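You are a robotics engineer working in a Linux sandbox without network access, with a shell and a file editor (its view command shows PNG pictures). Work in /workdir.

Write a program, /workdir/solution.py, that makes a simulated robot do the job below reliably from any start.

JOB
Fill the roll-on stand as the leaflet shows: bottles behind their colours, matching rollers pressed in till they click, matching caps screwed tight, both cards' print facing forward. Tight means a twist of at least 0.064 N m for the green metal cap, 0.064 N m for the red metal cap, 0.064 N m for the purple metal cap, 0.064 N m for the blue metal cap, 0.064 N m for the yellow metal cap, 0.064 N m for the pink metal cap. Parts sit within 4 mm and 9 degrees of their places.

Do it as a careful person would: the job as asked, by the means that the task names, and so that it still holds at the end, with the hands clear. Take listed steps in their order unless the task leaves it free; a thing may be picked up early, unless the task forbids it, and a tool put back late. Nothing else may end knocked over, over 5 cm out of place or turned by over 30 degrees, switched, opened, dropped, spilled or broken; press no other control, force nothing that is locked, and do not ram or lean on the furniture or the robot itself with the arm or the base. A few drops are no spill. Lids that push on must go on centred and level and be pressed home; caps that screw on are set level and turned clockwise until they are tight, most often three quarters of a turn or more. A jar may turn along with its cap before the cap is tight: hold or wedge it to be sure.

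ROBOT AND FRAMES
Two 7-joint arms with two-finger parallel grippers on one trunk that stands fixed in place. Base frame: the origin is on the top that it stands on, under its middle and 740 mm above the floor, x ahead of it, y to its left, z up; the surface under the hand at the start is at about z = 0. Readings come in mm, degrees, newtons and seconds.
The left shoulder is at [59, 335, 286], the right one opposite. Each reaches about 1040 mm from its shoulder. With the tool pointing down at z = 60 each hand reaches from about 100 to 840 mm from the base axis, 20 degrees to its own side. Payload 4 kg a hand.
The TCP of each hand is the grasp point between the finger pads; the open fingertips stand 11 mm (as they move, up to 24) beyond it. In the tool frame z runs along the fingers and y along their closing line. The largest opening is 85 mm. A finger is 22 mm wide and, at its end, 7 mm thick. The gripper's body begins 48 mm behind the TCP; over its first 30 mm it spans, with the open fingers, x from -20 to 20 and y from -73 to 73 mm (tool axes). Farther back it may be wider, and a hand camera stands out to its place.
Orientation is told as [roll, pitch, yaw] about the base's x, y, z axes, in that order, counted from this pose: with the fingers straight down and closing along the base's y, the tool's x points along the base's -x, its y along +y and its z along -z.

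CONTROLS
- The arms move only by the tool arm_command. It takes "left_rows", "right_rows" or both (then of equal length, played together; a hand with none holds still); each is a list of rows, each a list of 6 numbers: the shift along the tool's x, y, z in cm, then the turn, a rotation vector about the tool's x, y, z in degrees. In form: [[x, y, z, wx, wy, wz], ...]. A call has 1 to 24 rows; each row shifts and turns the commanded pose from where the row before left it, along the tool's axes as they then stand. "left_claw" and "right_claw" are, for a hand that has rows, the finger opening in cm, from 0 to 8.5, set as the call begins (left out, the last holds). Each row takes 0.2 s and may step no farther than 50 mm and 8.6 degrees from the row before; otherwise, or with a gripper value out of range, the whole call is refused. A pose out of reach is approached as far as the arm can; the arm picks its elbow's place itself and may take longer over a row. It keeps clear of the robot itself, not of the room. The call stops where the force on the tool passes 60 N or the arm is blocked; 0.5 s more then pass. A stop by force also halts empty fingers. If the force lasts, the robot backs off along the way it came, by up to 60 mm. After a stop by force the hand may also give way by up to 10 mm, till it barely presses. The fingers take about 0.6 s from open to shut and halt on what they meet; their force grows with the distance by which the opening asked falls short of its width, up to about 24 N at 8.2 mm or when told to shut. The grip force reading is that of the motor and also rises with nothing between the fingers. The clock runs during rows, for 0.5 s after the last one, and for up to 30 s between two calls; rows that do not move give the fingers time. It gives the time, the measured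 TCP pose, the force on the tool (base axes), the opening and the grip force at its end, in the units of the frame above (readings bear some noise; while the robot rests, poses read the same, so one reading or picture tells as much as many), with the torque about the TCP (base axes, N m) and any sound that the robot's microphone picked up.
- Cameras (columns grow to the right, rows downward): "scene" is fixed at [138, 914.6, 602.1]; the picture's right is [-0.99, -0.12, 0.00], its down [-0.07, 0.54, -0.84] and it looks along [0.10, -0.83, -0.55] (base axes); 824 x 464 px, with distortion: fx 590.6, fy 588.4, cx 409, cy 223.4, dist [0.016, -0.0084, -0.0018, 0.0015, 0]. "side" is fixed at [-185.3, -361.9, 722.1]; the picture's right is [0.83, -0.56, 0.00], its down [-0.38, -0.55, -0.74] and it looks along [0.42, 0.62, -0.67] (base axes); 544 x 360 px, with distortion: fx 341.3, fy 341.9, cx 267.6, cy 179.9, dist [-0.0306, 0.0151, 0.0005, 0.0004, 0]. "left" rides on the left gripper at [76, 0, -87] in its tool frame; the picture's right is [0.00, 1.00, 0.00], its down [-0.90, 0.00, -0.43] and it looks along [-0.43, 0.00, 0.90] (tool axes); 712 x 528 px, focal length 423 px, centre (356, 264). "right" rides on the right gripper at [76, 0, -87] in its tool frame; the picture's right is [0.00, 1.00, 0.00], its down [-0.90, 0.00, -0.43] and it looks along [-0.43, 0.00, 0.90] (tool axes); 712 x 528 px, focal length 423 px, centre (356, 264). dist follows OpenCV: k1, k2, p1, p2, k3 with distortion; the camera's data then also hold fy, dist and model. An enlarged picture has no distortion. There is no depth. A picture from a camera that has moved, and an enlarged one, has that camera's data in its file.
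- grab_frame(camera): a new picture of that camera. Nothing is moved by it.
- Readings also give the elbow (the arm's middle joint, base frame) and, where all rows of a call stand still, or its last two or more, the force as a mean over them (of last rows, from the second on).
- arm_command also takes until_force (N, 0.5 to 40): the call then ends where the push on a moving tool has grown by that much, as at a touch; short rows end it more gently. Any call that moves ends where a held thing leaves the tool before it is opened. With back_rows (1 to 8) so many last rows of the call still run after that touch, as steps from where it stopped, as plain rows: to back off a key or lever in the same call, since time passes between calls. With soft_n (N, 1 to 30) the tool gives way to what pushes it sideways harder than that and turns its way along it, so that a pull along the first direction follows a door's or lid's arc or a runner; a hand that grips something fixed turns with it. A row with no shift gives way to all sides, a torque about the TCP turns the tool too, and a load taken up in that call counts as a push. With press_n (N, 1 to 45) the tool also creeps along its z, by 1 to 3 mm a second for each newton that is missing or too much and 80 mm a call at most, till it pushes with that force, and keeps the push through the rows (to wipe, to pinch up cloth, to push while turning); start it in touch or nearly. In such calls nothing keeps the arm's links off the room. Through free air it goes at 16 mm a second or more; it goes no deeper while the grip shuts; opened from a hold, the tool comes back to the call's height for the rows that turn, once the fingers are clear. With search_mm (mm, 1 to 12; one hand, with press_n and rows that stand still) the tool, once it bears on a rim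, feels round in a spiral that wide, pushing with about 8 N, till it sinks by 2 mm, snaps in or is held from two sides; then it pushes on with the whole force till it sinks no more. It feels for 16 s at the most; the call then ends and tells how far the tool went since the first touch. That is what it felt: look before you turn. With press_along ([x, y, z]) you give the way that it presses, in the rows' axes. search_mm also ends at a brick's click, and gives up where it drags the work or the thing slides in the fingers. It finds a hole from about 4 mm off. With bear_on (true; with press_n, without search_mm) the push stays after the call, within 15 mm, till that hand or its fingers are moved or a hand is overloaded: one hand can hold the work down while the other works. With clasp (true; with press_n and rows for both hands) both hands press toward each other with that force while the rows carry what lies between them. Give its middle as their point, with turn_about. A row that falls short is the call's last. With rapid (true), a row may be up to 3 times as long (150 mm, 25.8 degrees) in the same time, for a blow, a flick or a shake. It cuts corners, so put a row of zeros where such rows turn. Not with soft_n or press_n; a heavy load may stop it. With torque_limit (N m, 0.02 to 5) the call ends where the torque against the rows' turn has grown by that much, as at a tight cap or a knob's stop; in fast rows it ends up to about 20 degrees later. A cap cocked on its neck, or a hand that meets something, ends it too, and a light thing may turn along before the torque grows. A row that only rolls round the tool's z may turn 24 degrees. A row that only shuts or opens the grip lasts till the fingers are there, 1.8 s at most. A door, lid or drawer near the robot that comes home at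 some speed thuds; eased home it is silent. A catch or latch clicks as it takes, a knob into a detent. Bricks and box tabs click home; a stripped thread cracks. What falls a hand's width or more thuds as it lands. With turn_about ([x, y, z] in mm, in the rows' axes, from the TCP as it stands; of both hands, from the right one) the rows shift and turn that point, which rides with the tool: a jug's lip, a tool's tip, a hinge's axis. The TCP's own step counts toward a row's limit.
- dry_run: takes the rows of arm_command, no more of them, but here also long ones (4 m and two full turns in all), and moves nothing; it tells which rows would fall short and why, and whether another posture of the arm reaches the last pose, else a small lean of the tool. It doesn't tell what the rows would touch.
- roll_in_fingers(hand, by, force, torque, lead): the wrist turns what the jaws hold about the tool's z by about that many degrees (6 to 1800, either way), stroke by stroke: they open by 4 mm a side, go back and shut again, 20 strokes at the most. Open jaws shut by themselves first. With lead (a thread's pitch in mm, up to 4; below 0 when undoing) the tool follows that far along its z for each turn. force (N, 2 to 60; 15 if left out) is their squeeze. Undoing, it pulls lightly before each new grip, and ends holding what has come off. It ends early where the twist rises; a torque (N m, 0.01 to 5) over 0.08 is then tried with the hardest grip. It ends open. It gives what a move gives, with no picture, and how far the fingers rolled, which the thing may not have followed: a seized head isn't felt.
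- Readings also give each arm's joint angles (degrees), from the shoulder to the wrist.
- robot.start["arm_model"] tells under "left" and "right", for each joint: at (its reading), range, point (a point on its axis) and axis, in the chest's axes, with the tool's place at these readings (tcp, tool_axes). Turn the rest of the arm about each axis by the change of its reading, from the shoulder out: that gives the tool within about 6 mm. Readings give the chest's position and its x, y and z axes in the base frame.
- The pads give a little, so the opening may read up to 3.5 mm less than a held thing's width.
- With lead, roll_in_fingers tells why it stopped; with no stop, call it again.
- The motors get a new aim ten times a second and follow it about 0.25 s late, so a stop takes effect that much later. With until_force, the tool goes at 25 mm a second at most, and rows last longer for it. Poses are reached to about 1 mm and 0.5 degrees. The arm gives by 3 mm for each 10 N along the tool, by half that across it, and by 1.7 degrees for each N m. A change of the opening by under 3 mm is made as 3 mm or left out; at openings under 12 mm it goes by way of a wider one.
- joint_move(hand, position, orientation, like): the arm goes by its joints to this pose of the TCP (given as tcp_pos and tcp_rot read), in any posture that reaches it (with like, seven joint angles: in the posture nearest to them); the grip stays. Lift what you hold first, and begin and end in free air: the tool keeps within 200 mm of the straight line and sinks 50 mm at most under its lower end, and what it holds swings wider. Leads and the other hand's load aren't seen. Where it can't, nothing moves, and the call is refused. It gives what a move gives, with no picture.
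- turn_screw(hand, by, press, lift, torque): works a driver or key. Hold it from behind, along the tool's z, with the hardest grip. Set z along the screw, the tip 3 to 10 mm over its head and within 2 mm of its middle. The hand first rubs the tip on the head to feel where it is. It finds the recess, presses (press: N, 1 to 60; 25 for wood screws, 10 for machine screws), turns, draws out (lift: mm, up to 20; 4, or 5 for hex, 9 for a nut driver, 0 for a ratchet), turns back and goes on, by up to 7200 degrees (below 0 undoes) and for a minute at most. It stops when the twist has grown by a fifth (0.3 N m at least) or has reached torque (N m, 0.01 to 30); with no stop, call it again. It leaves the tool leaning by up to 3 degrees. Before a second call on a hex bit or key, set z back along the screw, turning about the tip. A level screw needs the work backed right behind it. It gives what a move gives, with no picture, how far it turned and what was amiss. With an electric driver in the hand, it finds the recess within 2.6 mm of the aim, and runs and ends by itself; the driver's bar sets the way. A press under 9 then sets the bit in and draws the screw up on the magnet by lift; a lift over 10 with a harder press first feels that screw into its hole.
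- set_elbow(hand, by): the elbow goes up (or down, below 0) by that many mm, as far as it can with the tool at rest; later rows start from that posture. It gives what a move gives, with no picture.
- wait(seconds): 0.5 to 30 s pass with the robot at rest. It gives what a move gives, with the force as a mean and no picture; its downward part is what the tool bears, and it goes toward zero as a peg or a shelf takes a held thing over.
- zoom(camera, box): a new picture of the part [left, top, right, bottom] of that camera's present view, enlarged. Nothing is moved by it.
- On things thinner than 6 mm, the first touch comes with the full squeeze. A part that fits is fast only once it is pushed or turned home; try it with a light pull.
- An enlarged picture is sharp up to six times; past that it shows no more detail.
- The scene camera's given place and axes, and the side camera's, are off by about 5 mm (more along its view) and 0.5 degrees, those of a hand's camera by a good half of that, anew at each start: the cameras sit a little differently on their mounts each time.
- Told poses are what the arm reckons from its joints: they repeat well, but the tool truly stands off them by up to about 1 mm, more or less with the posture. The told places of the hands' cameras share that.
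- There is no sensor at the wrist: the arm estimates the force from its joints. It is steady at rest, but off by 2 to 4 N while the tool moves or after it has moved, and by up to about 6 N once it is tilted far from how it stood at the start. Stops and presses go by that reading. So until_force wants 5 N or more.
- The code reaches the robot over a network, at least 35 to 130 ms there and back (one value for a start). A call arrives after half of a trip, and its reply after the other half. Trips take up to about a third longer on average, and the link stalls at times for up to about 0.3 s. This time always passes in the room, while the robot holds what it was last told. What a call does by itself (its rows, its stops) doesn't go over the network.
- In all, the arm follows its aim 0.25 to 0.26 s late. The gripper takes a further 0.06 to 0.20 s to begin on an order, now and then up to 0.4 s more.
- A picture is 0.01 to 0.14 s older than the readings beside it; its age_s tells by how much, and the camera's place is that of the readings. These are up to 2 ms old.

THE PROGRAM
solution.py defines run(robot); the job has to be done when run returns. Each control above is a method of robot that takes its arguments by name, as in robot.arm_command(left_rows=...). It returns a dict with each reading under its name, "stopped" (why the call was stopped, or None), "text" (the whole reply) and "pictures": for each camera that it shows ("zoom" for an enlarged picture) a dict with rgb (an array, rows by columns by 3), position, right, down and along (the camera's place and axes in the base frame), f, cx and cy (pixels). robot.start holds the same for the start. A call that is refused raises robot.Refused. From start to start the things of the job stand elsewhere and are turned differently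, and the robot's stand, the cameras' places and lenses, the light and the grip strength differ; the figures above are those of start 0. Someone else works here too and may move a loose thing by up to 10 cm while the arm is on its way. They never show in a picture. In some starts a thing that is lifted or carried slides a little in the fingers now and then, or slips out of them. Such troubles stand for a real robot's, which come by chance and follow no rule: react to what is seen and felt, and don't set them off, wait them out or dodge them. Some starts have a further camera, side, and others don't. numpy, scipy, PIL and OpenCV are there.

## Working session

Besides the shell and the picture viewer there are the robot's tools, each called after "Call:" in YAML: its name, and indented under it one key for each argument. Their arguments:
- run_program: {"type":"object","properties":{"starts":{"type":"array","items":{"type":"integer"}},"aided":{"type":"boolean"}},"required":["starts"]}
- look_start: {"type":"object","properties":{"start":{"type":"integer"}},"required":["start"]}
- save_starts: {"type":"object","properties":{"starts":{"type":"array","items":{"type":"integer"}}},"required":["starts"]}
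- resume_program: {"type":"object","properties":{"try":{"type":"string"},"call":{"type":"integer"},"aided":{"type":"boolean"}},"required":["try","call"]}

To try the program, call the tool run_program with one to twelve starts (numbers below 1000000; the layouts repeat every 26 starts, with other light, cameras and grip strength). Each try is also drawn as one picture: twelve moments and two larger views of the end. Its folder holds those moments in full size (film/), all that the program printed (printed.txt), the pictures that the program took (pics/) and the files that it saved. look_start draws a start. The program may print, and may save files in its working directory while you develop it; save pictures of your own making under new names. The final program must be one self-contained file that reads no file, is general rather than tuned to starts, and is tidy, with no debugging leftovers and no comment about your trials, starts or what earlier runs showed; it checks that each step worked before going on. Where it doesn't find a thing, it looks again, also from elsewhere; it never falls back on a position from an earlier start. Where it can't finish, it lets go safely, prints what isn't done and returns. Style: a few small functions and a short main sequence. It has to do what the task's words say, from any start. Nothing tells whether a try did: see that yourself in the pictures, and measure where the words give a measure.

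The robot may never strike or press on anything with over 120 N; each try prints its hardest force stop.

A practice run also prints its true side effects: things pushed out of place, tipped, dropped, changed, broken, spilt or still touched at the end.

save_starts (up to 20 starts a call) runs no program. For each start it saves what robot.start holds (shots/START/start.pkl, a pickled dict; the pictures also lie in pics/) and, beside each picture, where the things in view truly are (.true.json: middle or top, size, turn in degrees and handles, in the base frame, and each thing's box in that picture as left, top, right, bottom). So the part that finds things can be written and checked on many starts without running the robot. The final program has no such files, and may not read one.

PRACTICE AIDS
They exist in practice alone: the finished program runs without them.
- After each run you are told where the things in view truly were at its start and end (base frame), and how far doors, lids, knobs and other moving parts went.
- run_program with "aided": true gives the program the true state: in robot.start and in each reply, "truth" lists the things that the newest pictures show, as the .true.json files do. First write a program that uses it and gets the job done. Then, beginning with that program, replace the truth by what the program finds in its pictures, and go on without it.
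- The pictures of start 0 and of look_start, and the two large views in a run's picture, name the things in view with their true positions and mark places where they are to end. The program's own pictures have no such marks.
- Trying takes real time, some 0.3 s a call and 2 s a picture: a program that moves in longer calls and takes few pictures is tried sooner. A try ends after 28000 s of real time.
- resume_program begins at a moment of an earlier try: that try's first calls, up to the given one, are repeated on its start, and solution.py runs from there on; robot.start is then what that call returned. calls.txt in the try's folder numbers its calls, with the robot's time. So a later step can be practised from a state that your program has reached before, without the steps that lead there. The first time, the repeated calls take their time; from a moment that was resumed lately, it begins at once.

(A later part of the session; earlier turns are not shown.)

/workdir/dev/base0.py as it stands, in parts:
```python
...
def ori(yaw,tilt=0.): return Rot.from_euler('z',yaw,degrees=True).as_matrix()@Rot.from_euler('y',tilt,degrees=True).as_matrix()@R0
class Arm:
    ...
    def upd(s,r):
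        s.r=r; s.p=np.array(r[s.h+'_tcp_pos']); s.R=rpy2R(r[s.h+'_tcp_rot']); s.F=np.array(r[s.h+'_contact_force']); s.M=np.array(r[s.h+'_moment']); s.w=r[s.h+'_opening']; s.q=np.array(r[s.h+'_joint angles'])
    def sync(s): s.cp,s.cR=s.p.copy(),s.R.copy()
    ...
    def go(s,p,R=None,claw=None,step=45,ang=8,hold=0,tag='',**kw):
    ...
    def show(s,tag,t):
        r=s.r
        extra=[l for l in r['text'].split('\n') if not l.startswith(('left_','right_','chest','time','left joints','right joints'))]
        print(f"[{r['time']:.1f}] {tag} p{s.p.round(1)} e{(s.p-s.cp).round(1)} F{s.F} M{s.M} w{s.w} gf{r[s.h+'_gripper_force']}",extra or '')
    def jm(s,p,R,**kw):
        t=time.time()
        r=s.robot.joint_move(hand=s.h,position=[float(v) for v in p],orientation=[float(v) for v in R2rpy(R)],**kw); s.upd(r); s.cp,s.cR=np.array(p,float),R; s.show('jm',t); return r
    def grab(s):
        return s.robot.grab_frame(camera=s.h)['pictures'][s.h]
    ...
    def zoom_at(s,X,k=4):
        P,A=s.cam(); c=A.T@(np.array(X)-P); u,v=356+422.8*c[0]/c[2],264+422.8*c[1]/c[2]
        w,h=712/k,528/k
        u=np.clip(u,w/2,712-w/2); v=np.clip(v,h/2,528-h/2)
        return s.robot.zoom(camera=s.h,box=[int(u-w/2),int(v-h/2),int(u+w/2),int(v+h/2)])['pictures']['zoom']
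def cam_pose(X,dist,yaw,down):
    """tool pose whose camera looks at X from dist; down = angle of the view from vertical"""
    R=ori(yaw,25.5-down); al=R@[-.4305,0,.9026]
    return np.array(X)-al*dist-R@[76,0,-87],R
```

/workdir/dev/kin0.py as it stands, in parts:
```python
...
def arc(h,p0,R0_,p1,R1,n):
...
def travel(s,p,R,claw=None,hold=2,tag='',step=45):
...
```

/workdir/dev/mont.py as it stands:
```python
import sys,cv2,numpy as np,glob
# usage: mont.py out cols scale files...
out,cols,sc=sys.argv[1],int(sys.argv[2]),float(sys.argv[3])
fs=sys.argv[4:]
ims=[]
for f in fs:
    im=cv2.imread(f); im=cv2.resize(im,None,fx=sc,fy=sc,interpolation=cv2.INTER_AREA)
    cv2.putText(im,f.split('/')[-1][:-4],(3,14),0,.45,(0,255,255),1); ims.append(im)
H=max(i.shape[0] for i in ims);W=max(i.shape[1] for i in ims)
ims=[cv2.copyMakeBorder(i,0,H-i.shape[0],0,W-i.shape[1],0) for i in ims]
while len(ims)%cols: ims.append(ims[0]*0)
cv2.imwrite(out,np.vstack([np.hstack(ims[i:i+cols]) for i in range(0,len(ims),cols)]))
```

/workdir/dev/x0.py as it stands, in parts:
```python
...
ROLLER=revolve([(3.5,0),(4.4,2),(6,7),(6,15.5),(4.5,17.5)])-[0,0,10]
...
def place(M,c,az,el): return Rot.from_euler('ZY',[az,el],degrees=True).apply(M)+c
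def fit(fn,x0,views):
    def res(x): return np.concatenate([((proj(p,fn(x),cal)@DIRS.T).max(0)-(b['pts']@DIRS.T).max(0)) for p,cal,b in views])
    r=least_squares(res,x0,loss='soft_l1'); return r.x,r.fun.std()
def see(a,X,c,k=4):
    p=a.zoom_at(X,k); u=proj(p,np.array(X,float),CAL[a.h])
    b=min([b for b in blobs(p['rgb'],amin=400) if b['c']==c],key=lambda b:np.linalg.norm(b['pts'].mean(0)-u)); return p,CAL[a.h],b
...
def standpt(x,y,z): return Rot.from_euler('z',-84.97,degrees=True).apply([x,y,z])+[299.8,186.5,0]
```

```bash
cd /workdir; head -24 runs/012_start0/printed.txt | cut -c1-250; python3 dev/mont.py dev/v.png 4 .5 $(ls runs/012_start0/pics/*zoom.png | tail -10)
```

```text
[97.2] jm p[321.5 236.6 149.5] e[ 0.   0.  -0.5] F[-1.5 -0.1 -0.8] M[ 0.13 -0.5  -0.08] w0.0 gf18.6 
[98.2]  p[321.4 236.6 114.9] e[-0.1  0.  -0.1] F[-1.7  0.1 -1.2] M[-0.07 -0.45 -0.17] w0.0 gf18.5 
[100.1] press 18 p[322.2 238.3 111.9] e[ 0.7  1.7 -3.1] F[-3.7 -3.8 17.7] M[ 0.11 -0.49 -0.09] w0.0 gf14.2 
[102.0] press 24 p[322.4 239.7 111.8] e[ 0.2  1.4 -0.1] F[-3.8 -4.4 23.2] M[ 0.08 -0.47 -0.1 ] w0.0 gf14.2 
[104.0] press 30 p[322.8 240.3 111.9] e[0.4 0.6 0.1] F[-4.9 -5.  29.5] M[ 0.09 -0.43 -0.09] w0.0 gf13.6 
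[105.2] jm p[321.1 236.9 160.6] e[-0.4  0.3  0.6] F[-1.3 -1.8 -1.2] M[ 0.27 -0.3  -0.16] w0.0 gf18.4 
[107.5]  p[166.7 -15.2 165.2] e[-0.3 -0.2  0.2] F[-0.8 -1.   0.8] M[ 0.23 -0.17 -0.19] w35.9 gf0.1 
[108.9]  p[167.9 -14.5 109.3] e[-0.  -0.   0.2] F[-2.  -0.7 -2.2] M[ 0.24 -0.36 -0.12] w35.9 gf0.1 
[111.5]  p[167.1 -13.9 109.1] e[0.1 0.  0. ] F[-1.5 -3.1 -1.8] M[ 0.67 -0.33 -0.09] w35.9 gf0.0 
cap [167.09 -14.6   14.26] 27.554689314318566
[113.0]  p[167.  -14.5  99.9] e[-0.1  0.1 -0.1] F[-1.1 -1.4  0.7] M[ 0.32 -0.23 -0.16] w35.9 gf0.1 
[114.4]  p[167.  -14.5  34.8] e[-0.1  0.1 -0.2] F[-1.3  0.   0. ] M[ 0.17 -0.28 -0.05] w35.9 gf0.0 
[116.3] grip p[167.  -14.5  34.8] e[-0.1  0.1 -0.2] F[-1.2  0.   0.1] M[ 0.16 -0.27 -0.05] w18.5 gf24.1 
[117.5]  p[166.8 -14.4 150.4] e[-0.3  0.2  0.4] F[-1.1 -0.6 -1.2] M[ 0.18 -0.12 -0.12] w18.5 gf24.0 
[119.8]  p[321.7 236.2 149.4] e[ 0.2 -0.4 -0.6] F[0.7 1.1 0.7] M[-0.23  0.06 -0.11] w18.5 gf23.9 
[121.0] over p[322.  236.5 111.9] e[ 0.5 -0.1 -0.1] F[ 0.1  0.5 -0.7] M[-0.06  0.01 -0.13] w18.5 gf23.7 
[122.3] touch p[322.3 237.2 103. ] e[ 0.8  0.6 28. ] F[-0.6 -0.3  2.5] M[ 0.09 -0.15 -0.18] w18.5 gf23.6 ["stopped in row 1 (right hand): the force on the tool changed by as much as was asked; the commanded pose now lies on the row's line, as far alo
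cap bottom 68.0
[123.9] turn 20 p[322.3 237.1 102.9] e[ 0.  -0.1 -0.1] F[-0.9 -2.6  4.4] M[ 0.22 -0.18  0.03] w18.5 gf23.7 
[125.4] turn 40 p[322.2 237.3 102.7] e[-0.1  0.1 -0.2] F[ 1.6 -0.1  3.6] M[ 0.    0.16 -0.02] w18.5 gf24.1 
[127.0] turn 60 p[322.3 237.3 102.6] e[ 0.   0.1 -0.1] F[-0.8 -0.9  5.8] M[ 0.14 -0.02 -0.18] w18.5 gf24.1 
[128.5] turn 80 p[322.4 237.4 102.5] e[ 0.1  0.2 -0.1] F[ 0.1 -0.2  6.4] M[ 0.04 -0.32  0.02] w18.5 gf23.6 
[130.1] turn 100 p[322.1 237.  102.2] e[-0.2 -0.2 -0.3] F[-2.2 -1.2  5.1] M[ 0.09 -0.26 -0.13] w18.5 gf24.4 
[131.6] turn 120 p[322.1 237.  102.1] e[-0.2 -0.2 -0.1] F[-1.8  0.   4.6] M[-0.14 -0.31 -0.23] w18.5 gf23.7 
```

View /workdir/dev/v.png

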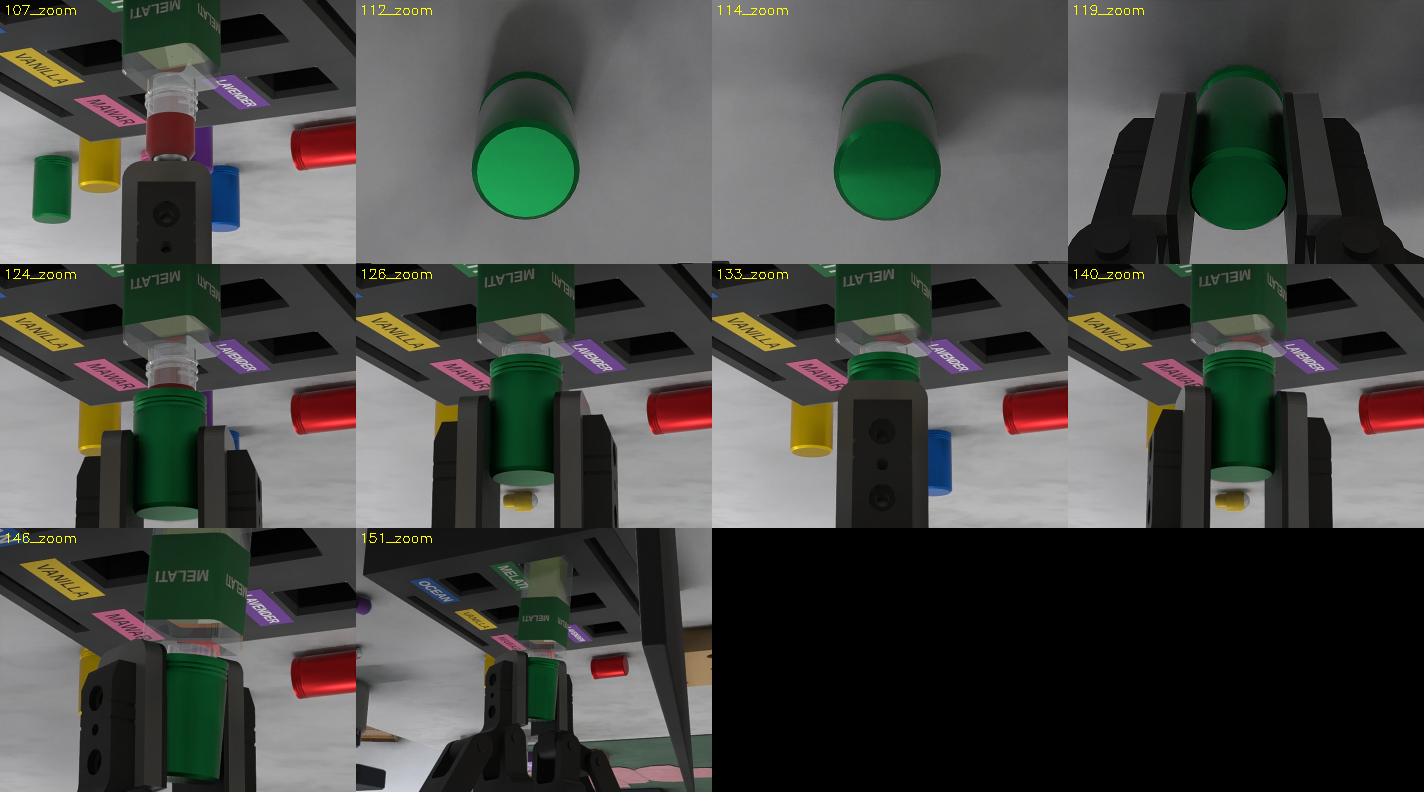

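```bash
cd /workdir; cat >> dev/x0.py <<'E'
def dry(s,p,R,tag=''):
    P=[(s.cp,s.cR)]+arc(s.h,s.cp,s.cR,np.array(p,float),R,8)
    rows=[[*map(float,a[1].T@(b[0]-a[0])/10),*map(float,Rot.from_matrix(a[1].T@b[1]).as_rotvec(degrees=True))] for a,b in zip(P,P[1:])]
    t=time.time(); r=s.robot.dry_run(**{s.h+'_rows':rows}); print('dry',tag,round(time.time()-t,1),r['text'][:330]); return r['text'].startswith('every')
Arm.dry=dry
E
cat > dev/e8.py <<'E'
def run(robot):
    L,A=Arm(robot,'left'),Arm(robot,'right'); K=standpt(0,-22,0)
    L.jm([330,500,350],ori(200))
    L.travel(*cam_pose(K+[0,0,75],330,-125,72))
    A.jm([300,50,250],ori(170))
    B=np.array([129,276,0.])
    A.travel([200,220,200],ori(148),claw=36)
    for t in (0,10,20,30):
        R=ori(148,t); ok=A.dry(B+[0,0,48]-12*R[:,2],R,t)
        if ok and t>=10: break
    p=B+[0,0,48]-12*R[:,2]
    A.travel(p+[0,0,70],R); A.go(p,hold=2); A.go(p,claw=0,hold=4); A.zoom_at(B+[0,0,45],3)
    A.go(p+[0,0,60]); R2=ori(185,t); q=K+[0,0,56]-12*R2[:,2]
    A.travel(q+[0,0,52],R2); A.go(q+[0,0,30],hold=2); A.go(q-[0,0,6],until_force=5,tag='down'); A.go(A.cp,claw=32,hold=3); A.go(A.cp+[0,0,80])
    X=np.array([170,-166,6.]); V=[]
    A.travel([330,-100,200],ori(-90),claw=26)
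    A.travel(*cam_pose(X,200,-90,-10)); V.append(see(A,X,'yellow',6))
    A.travel(*cam_pose(X,200,-11,-10)); V.append(see(A,X,'yellow',6))
    x,e=fit(lambda x:place(ROLLER,x[:3],x[3],90),[*X,-11],V); print('roller',x,e)
    a=np.array([np.cos(np.radians(x[3])),np.sin(np.radians(x[3])),0]); c=np.array([x[0],x[1],6])
    R=ori(x[3],45); p=c+a*(8.5-10)+R[:,0]*3.3-24*R[:,2]
    A.travel(p+[0,0,60],R); A.go(p,hold=2); A.go(A.cp,claw=0,hold=5,tag='grip')
    hold=A.R.T@(c-A.p)
    A.go(p+[0,0,130]); R2=ori(160,-45)
    A.travel(K+[0,0,130]-R2@hold,R2); A.go(K+[0,0,90]-R2@hold,R2,hold=2); L.zoom_at(K+[0,0,85],6)
    A.go(K+[0,0,68]-R2@hold,until_force=5,tag='in',step=4); print('centre z',(A.p+R2@hold)[2])
    A.go(A.cp,claw=24,hold=3); A.go(A.cp-A.cR[:,2]*40); L.zoom_at(K+[0,0,80],6)
    A.travel(K+[0,0,135],ori(160),claw=0); A.go(K+[0,0,116],hold=2)
    for z in np.arange(112,88,-2.):
        A.go(K+[0,0,z],hold=2,tag=f'tip {z-24}')
        if A.F[2]>30: break
    A.go(K+[0,0,150]); L.zoom_at(K+[0,0,80],6)
    A.travel([230,10,200],ori(-150),claw=36); A.grab()
E
cat dev/base0.py dev/kin0.py dev/vis0.py dev/x0.py dev/e8.py > solution.py
```

```text
(no output)
```

Call:
run_program:
  starts: [0]

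```text
start 0: the program ran to its end; ended at 83 s after 53 calls; force stops 0; side effects: none; picture: runs/013_start0/film.png
truly, at the start (base frame, mm): roll-on stand middle [299.0, 186.0, 16.0], turned -85.0 degrees; green roll-on bottle middle [444.0, 232.0, 34.0], turned -99.0 degrees; red roll-on bottle middle [182.0, 394.0, 34.0], turned -90.0 degrees; purple roll-on bottle middle [240.0, 381.0, 34.0], turned -67.0 degrees; blue roll-on bottle middle [202.0, 451.0, 34.0], turned -83.0 degrees; yellow roll-on bottle middle [129.0, 276.0, 34.0], turned -122.0 degrees; pink roll-on bottle middle [271.0, 429.0, 34.0], turned -86.0 degrees; header card middle [414.0, 400.0, 80.0], turned -95.0 degrees; price card middle [380.0, 403.0, 32.0], turned -95.0 degrees; green roller insert middle [329.0, 337.0, 6.0], turned -130.0 degrees; red roller insert middle [399.0, -119.0, 6.0], turned -135.0 degrees; purple roller insert middle [176.0, 186.0, 6.0], turned 22.0 degrees; blue roller insert middle [196.0, 259.0, 6.0], turned 119.0 degrees; yellow roller insert middle [170.0, -166.0, 6.0], turned 79.0 degrees; pink roller insert middle [106.0, 96.0, 6.0], turned 86.0 degrees; green metal cap middle [167.0, -15.0, 15.0], turned -94.0 degrees
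truly, at the end (base frame, mm): roll-on stand middle [299.0, 186.0, 16.0], turned -85.0 degrees; green roll-on bottle middle [444.0, 232.0, 34.0], turned -99.0 degrees; red roll-on bottle middle [182.0, 394.0, 34.0], turned -90.0 degrees; purple roll-on bottle middle [240.0, 381.0, 34.0], turned -67.0 degrees; blue roll-on bottle middle [202.0, 451.0, 34.0], turned -83.0 degrees; yellow roll-on bottle middle [129.0, 276.0, 34.0], turned -122.0 degrees; pink roll-on bottle middle [271.0, 429.0, 34.0], turned -86.0 degrees; header card middle [414.0, 400.0, 80.0], turned -95.0 degrees; price card middle [380.0, 403.0, 32.0], turned -95.0 degrees; green roller insert middle [329.0, 337.0, 6.0], turned -130.0 degrees; red roller insert middle [399.0, -119.0, 6.0], turned -135.0 degrees; purple roller insert middle [176.0, 186.0, 6.0], turned 22.0 degrees; blue roller insert middle [196.0, 259.0, 6.0], turned 119.0 degrees; yellow roller insert middle [170.0, -166.0, 6.0], turned 79.0 degrees; pink roller insert middle [106.0, 96.0, 6.0], turned 86.0 degrees; green metal cap middle [167.0, -15.0, 15.0], turned -94.0 degrees
 forearm leant on something, up to 13 N', 'hardest press of base, trunk or arm so far: 41 N']
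[65.7]  p[340.1 153.6 168.6] e[ 62.2 -31.   52.6] F[-1.9 -0.9  0.1] M[ 0.14 -0.33 -0.23] w0.0 gf19.5 ['hardest press of base, trunk or arm so far: 41 N']
[66.9] tip 88.0 p[339.2 153.9 165. ] e[ 61.3 -30.7  53. ] F[-1.5 -0.8 -0.2] M[ 0.15 -0.3  -0.11] w0.0 gf18.9 ['hardest press of base, trunk or arm so far: 41 N']
[68.0] tip 86.0 p[339.1 154.7 162.8] e[ 61.2 -29.9  52.8] F[-1.  -1.7 -1.1] M[ 0.32 -0.18 -0.02] w0.0 gf19.3 ['hardest press of base, trunk or arm so far: 41 N']
[69.2] tip 84.0 p[338.1 154.7 160.9] e[ 60.2 -29.9  52.9] F[-1.7 -1.8 -0.6] M[ 0.19 -0.33 -0.09] w0.0 gf19.3 ['hardest press of base, trunk or arm so far: 41 N']
[70.3] tip 82.0 p[338.1 155.6 158.9] e[ 60.2 -29.   52.9] F[-2.4 -2.5 -0.1] M[ 0.34 -0.51 -0.14] w0.0 gf18.9 ['hardest press of base, trunk or arm so far: 41 N']
[71.4] tip 80.0 p[337.1 155.6 156.8] e[ 59.2 -29.   52.8] F[-1.5 -2.3 -0.5] M[ 0.34 -0.28 -0.1 ] w0.0 gf19.3 ['hardest press of base, trunk or arm so far: 41 N']
[72.6] tip 78.0 p[337.3 155.6 155.5] e[ 59.4 -29.   53.5] F[-1.8 -2.9 -1.1] M[ 0.47 -0.23 -0.24] w0.0 gf19.4 ['hardest press of base, trunk or arm so far: 41 N']
[73.7] tip 76.0 p[336.  156.4 153.4] e[ 58.1 -28.2  53.4] F[-1.  -2.4 -1.4] M[ 0.32 -0.18 -0.15] w0.0 gf19.7 ['hardest press of base, trunk or arm so far: 41 N']
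[74.9] tip 74.0 p[336.2 156.6 151.3] e[ 58.3 -28.   53.3] F[-1.3 -2.3 -1. ] M[ 0.39 -0.2  -0.2 ] w0.0 gf19.4 ['hardest press of base, trunk or arm so far: 41 N']
[76.0] tip 72.0 p[335.2 156.5 149.4] e[ 57.3 -28.1  53.4] F[-1.6 -1.5 -0.4] M[ 0.36 -0.17 -0.2 ] w0.0 gf19.5 ['hardest press of base, trunk or arm so far: 41 N']
[77.1] tip 70.0 p[335.2 157.7 147.2] e[ 57.3 -26.9  53.2] F[-1.6 -1.6  0.1] M[ 0.11 -0.24 -0.13] w0.0 gf19.0 ['hardest press of base, trunk or arm so far: 41 N']
[78.3] tip 68.0 p[334.3 157.8 145.4] e[ 56.4 -26.8  53.4] F[-2.2 -2.1 -1.4] M[ 0.32 -0.29 -0.22] w0.0 gf19.9 ['hardest press of base, trunk or arm so far: 41 N']
[79.4] tip 66.0 p[334.2 157.6 143.4] e[ 56.3 -27.   53.4] F[-2.4 -2.2 -1.2] M[ 0.39 -0.32 -0.21] w0.0 gf19.4 ['hardest press of base, trunk or arm so far: 41 N']
[80.4]  p[349.  147.9 200.9] e[ 71.1 -36.7  50.9] F[-1.8 -1.6 -0.9] M[ 0.24 -0.33 -0.23] w0.0 gf19.3 ['hardest press of base, trunk or arm so far: 41 N']
[82.6]  p[310.8 -32.8 233.1] e[ 80.8 -42.8  33.1] F[-0.6 -1.7 -0.8] M[ 0.37 -0.08 -0.07] w35.9 gf0.0 ['hardest press of base, trunk or arm so far: 41 N']
```

```bash
cd /workdir; head -32 runs/013_start0/printed.txt | sed "s/, 'hardest press[^]]*//; s/\['hardest[^]]*\]//; s/ M\[[^]]*\]//" | cut -c1-420
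```

```text
[8.8] jm p[329.8 499.8 350.1] e[-0.2 -0.2  0.1] F[ 0.5 -1.2  1.9] w85.1 gf0.0 
[11.1]  p[391.1 347.  172.1] e[-0.6 -0.1 -0.1] F[ 1.2 -2.5  0.7] w85.1 gf0.1 
[21.1] jm p[300.1  50.2 250.2] e[0.1 0.2 0.2] F[-1.4  0.7 -0.9] w85.1 gf0.0 
[23.1]  p[199.7 220.2 199.5] e[-0.3  0.2 -0.5] F[-1.6 -0.7  0.2] w36.3 gf0.1 
dry 0 0.3 right hand would fall short: row 7, 8 (row 7: the arm would meet the robot's body; short by 21.0 mm and 0.0 degrees; no clear posture reaches the last pose from here; it does with the tool turned by [8.0, 13.0, 0.0] degrees about the base axes)
dry 10 0.3 right hand would fall short: row 5, 6, 7, 8 (row 5: the arm would meet the other arm; short by 4.0 mm and 0.0 degrees; no clear posture reaches the last pose from here; it does with the tool turned by [16.0, 25.0, 0.0] degrees about the base axes)
dry 20 0.4 right hand would fall short: row 5, 6, 7, 8 (row 5: the arm would meet the other arm; short by 19.0 mm and 2.0 degrees; no clear posture reaches the last pose from here)
dry 30 0.3 right hand would fall short: row 4, 5, 6, 7, 8 (row 4: the arm would meet the other arm; short by 8.0 mm and 1.0 degrees; no clear posture reaches the last pose from here)
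[24.2]  p[180.1 252.  168.7] e[ 56.2 -27.2  40.3] F[-0.2 -1.2  0.7] w36.3 gf0.0 ['right hand out of reach, approached as far as the arm can: row 2 (row 2: the arm would meet the other arm; short by 7.0 mm and 2.0 degrees)']
[24.9]  p[178.9 252.5 165.5] e[ 55.  -26.7 107.1] F[-1.  -0.7  0.7] w36.3 gf0.1 ['right hand out of reach, approached as far as the arm can: row 1 (row 1: the arm would meet the other arm; short by 32.0 mm and 0.0 degrees)']
[26.9]  p[179.  252.5 165.5] e[ 55.1 -26.7 107.1] F[-1.1 -0.8  0.6] w0.0 gf19.5 
[27.9]  p[193.9 243.5 224.1] e[ 70.  -35.7 105.7] F[-0.6 -0.6  0.1] w0.0 gf19.6 
[29.9]  p[335.1 152.6 172.5] e[ 63.2 -31.4  54.1] F[ 0.   0.1 -1.2] w0.0 gf19.1 
[31.1]  p[330.2 155.8 151.1] e[ 58.3 -28.2  54.7] F[-1.2  0.4 -0.1] w0.0 gf19.7 
[33.2] down p[321.1 161.  116.4] e[ 49.2 -23.   56. ] F[ 0.4 -0.6  1. ] w0.0 gf19.7 
[35.0]  p[321.1 161.  116.4] e[ 49.2 -23.   56. ] F[ 0.3 -0.5  0.8] w31.8 gf0.1 
[35.9]  p[341.3 148.7 193.7] e[ 69.4 -35.3  53.3] F[-1.5  0.3 -1.8] w31.8 gf0.1 
[39.1]  p[ 406.6 -139.6  192.6] e[ 76.6 -39.6  -7.4] F[-1.2  0.8  0. ] w25.9 gf0.0 
[41.6]  p[ 221.6 -236.4  107.7] e[ 51.6 -24.3  19.7] F[-2.1 -2.3 -2.4] w25.9 gf0.2 
[44.7]  p[ 266.6 -198.   101.4] e[ 51.4 -23.2  13.4] F[-1.9 -2.9 -1.5] w25.9 gf0.1 
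roller [ 168.53 -165.19    3.75  -10.66] 2.0158701136884125
[46.3]  p[ 233.1 -190.9  108.7] e[ 51.7 -23.3  23.4] F[-2.1 -3.5 -2. ] w25.9 gf0.1 
[47.6]  p[ 218.  -182.2   51.2] e[ 36.6 -14.6  25.9] F[-2.7 -2.8 -0.5] w25.9 gf0.0 
[49.7] grip p[ 218.  -182.2   51.2] e[ 36.6 -14.6  25.9] F[-2.8 -2.9 -0.5] w0.0 gf19.5 
[50.9]  p[ 250.5 -202.   176.3] e[ 69.1 -34.4  21. ] F[-2.1 -2.1 -1.2] w0.0 gf19.1 
[57.0]  p[406.2 129.5 201. ] e[ 73.  -37.1  33.6] F[-3.4 -2.6 -2.8] w0.0 gf19.8 
[58.1]  p[396.7 135.9 164.8] e[ 63.5 -30.7  37.4] F[-2.6 -3.1 -3.9] w0.0 gf19.3 ['the right forearm leant on something, up to 12 N']
[59.9] in p[400.4 140.6 158.6] e[ 67.2 -26.   53.2] F[-3.  -1.9 -1.3] w0.0 gf19.9 ['the right forearm leant on something, up to 38 N']
centre z 121.2306013678901
[61.6]  p[400.2 140.7 159.4] e[ 67.  -25.9  54. ] F[-3.4 -1.5 -0.8] w24.1 gf0.0 ['the right forearm leant on something, up to 41 N']
[62.4]  p[424.  127.4 167.4] e[ 64.2 -29.5  33.7] F[-2.7 -2.4 -1.8] w24.1 gf0.0 ['the right forearm leant on something, up to 41 N']
[64.6]  p[344.8 150.8 186.7] e[ 66.9 -33.8  51.7] F[ 0.  -2.5 -1.2] w0.0 gf18.9 ['the right forearm leant on something, up to 13 N']
```

View /workdir/runs/013_start0/film.png

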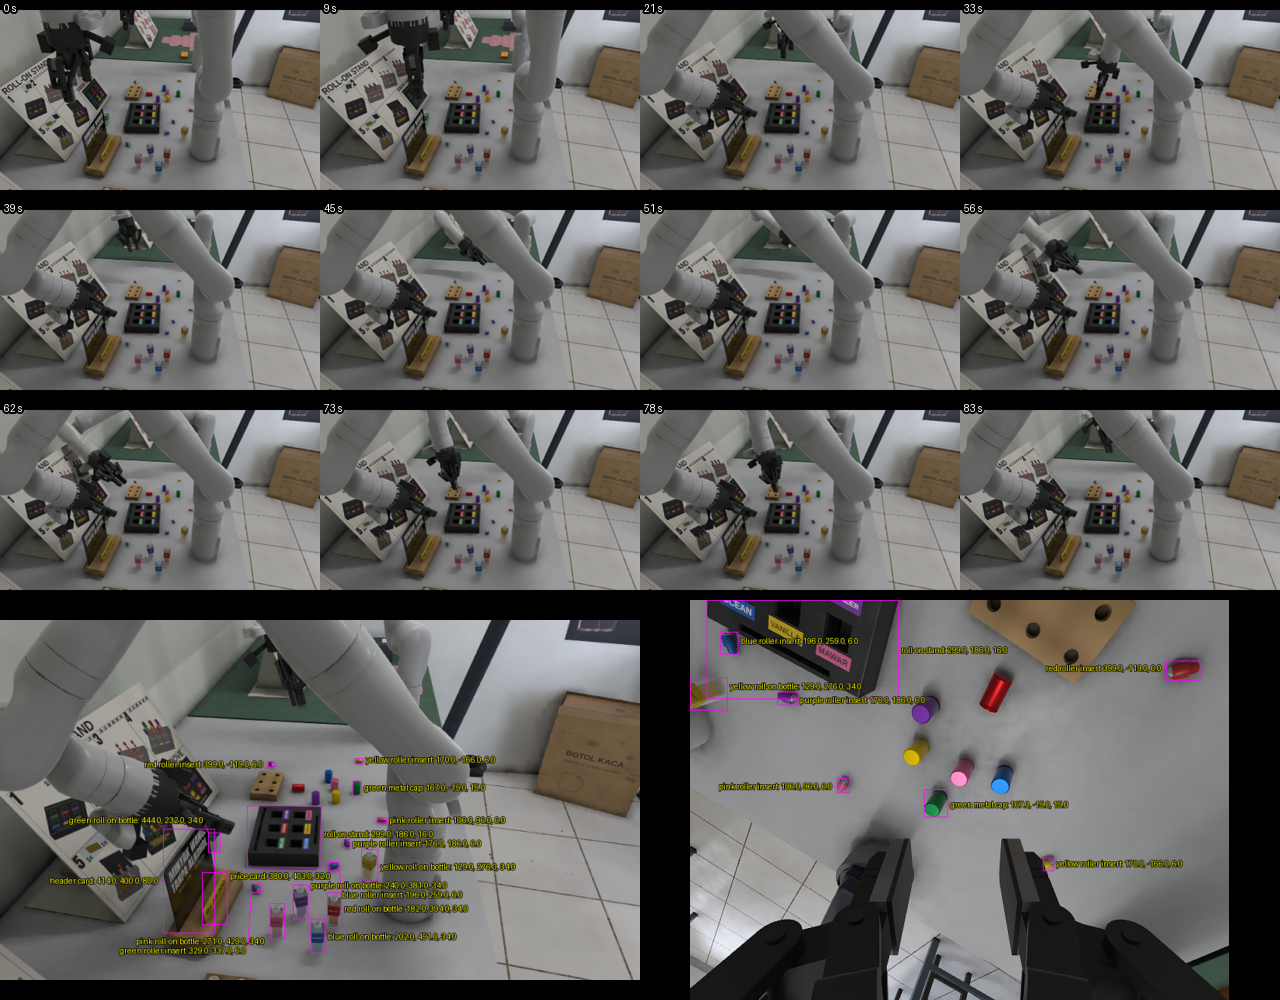

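```bash
cd /workdir; python3 - <<'E'
s=open('dev/e8.py').read()
s=s.replace("""    L.jm([330,500,350],ori(200))
    L.travel(*cam_pose(K+[0,0,75],330,-125,72))
    A.jm([300,50,250],ori(170))
""","""    L.travel([-50,650,400],ori(80))
    for k in range(2):
        r=robot.arm_command(right_rows=[[0,0,0,0,0,20]]*5); A.upd(r); print('roll',A.q,r['time'])
    A.sync(); r=robot.set_elbow(hand='right',by=200); A.upd(r); print('elbow',A.q,r['time'],A.p-A.cp,r['text'][-80:])
    A.jm([300,50,250],ori(170))
""").replace("if ok and t>=10: break","if ok: break\n    assert ok").replace("L.zoom_at","A.zoom_at")
open('dev/e8.py','w').write(s)
s=open('dev/base0.py').read()
s=s.replace("extra or '')","extra or '')\n        assert 'out of reach' not in r['text']")
open('dev/base0.py','w').write(s)
E
cat dev/base0.py dev/kin0.py dev/vis0.py dev/x0.py dev/e8.py > solution.py
```

```text
(no output)
```

Call:
run_program:
  starts: [0]

```text
start 0: the program crashed; ended at 14 s after 10 calls; force stops 0; side effects: none; picture: runs/014_start0/film.png
truly, at the start (base frame, mm): roll-on stand middle [299.0, 186.0, 16.0], turned -85.0 degrees; green roll-on bottle middle [444.0, 232.0, 34.0], turned -99.0 degrees; red roll-on bottle middle [182.0, 394.0, 34.0], turned -90.0 degrees; purple roll-on bottle middle [240.0, 381.0, 34.0], turned -67.0 degrees; blue roll-on bottle middle [202.0, 451.0, 34.0], turned -83.0 degrees; yellow roll-on bottle middle [129.0, 276.0, 34.0], turned -122.0 degrees; pink roll-on bottle middle [271.0, 429.0, 34.0], turned -86.0 degrees; header card middle [414.0, 400.0, 80.0], turned -95.0 degrees; price card middle [380.0, 403.0, 32.0], turned -95.0 degrees; green roller insert middle [329.0, 337.0, 6.0], turned -130.0 degrees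; red roller insert middle [399.0, -119.0, 6.0], turned -135.0 degrees; purple roller insert middle [176.0, 186.0, 6.0], turned 22.0 degrees; blue roller insert middle [196.0, 259.0, 6.0], turned 119.0 degrees; yellow roller insert middle [170.0, -166.0, 6.0], turned 79.0 degrees; pink roller insert middle [106.0, 96.0, 6.0], turned 86.0 degrees; green metal cap middle [167.0, -15.0, 15.0], turned -94.0 degrees
truly, at the end (base frame, mm): roll-on stand middle [299.0, 186.0, 16.0], turned -85.0 degrees; green roll-on bottle middle [444.0, 232.0, 34.0], turned -99.0 degrees; red roll-on bottle middle [182.0, 394.0, 34.0], turned -90.0 degrees; purple roll-on bottle middle [240.0, 381.0, 34.0], turned -67.0 degrees; blue roll-on bottle middle [202.0, 451.0, 34.0], turned -83.0 degrees; yellow roll-on bottle middle [129.0, 276.0, 34.0], turned -122.0 degrees; pink roll-on bottle middle [271.0, 429.0, 34.0], turned -86.0 degrees; header card middle [414.0, 400.0, 80.0], turned -95.0 degrees; price card middle [380.0, 403.0, 32.0], turned -95.0 degrees; green roller insert middle [329.0, 337.0, 6.0], turned -130.0 degrees; red roller insert middle [399.0, -119.0, 6.0], turned -135.0 degrees; purple roller insert middle [176.0, 186.0, 6.0], turned 22.0 degrees; blue roller insert middle [196.0, 259.0, 6.0], turned 119.0 degrees; yellow roller insert middle [170.0, -166.0, 6.0], turned 79.0 degrees; pink roller insert middle [106.0, 96.0, 6.0], turned 86.0 degrees; green metal cap middle [167.0, -15.0, 15.0], turned -94.0 degrees
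[3.4]  p[-50.3 649.2 399.7] e[-0.3 -0.8 -0.3] F[ 0.9 -0.5  2.5] M[0.18 0.27 0.05] w85.1 gf0.1 
roll [ 85.8  32.8  69.8  72.3 -30.7  94.3  57.6] 5.3
roll [ 89.3  45.6  95.1  72.3 -47.5 105.8 -28.9] 7.4
elbow [ 65.6  23.4  28.   71.4 -10.6  87.7 -59.1] 10.4 [-0.3  0.4 -0.2] 0.0, 0.1, 285.8]
chest axes: [[1.0, 0.0, 0.0], [0.0, 1.0, 0.0], [0.0, 0.0, 1.0]]
[12.1] jm p[299.9  50.3 250.3] e[-0.1  0.3  0.3] F[ 1.5 -2.5 -0.5] M[ 0.3   0.16 -0.18] w85.1 gf0.0 
[14.0]  p[200.1 219.9 199.4] e[ 0.1 -0.1 -0.6] F[ 0.2  0.1 -2.1] M[ 0.14 -0.12 -0.27] w36.3 gf0.0 
dry 0 0.3 right hand would fall short: row 7, 8 (row 7: the arm would meet the robot's body; short by 21.0 mm and 0.0 degrees; no clear posture reaches the last pose from here; it does with the tool turned by [8.0, 13.0, 0.0] degrees about the base axes)
dry 10 0.3 right hand would fall short: row 5, 6, 7, 8 (row 5: the arm would meet the other arm; short by 8.0 mm and 0.0 degrees; no clear posture reaches the last pose from here; it does with the tool turned by [16.0, 25.0, 0.0] degrees about the base axes)
dry 20 0.4 right hand would fall short: row 5, 6, 7, 8 (row 5: the arm would meet the other arm; short by 21.0 mm and 2.0 degrees; no clear posture reaches the last pose from here)
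dry 30 0.5 right hand would fall short: row 4, 5, 6, 7, 8 (row 4: the arm would meet the other arm; short by 20.0 mm and 4.0 degrees; no clear posture reaches the last pose from here)
Traceback (most recent call last):
  File "solution.py", line 167, in run
    assert ok
           ^^
AssertionError
```

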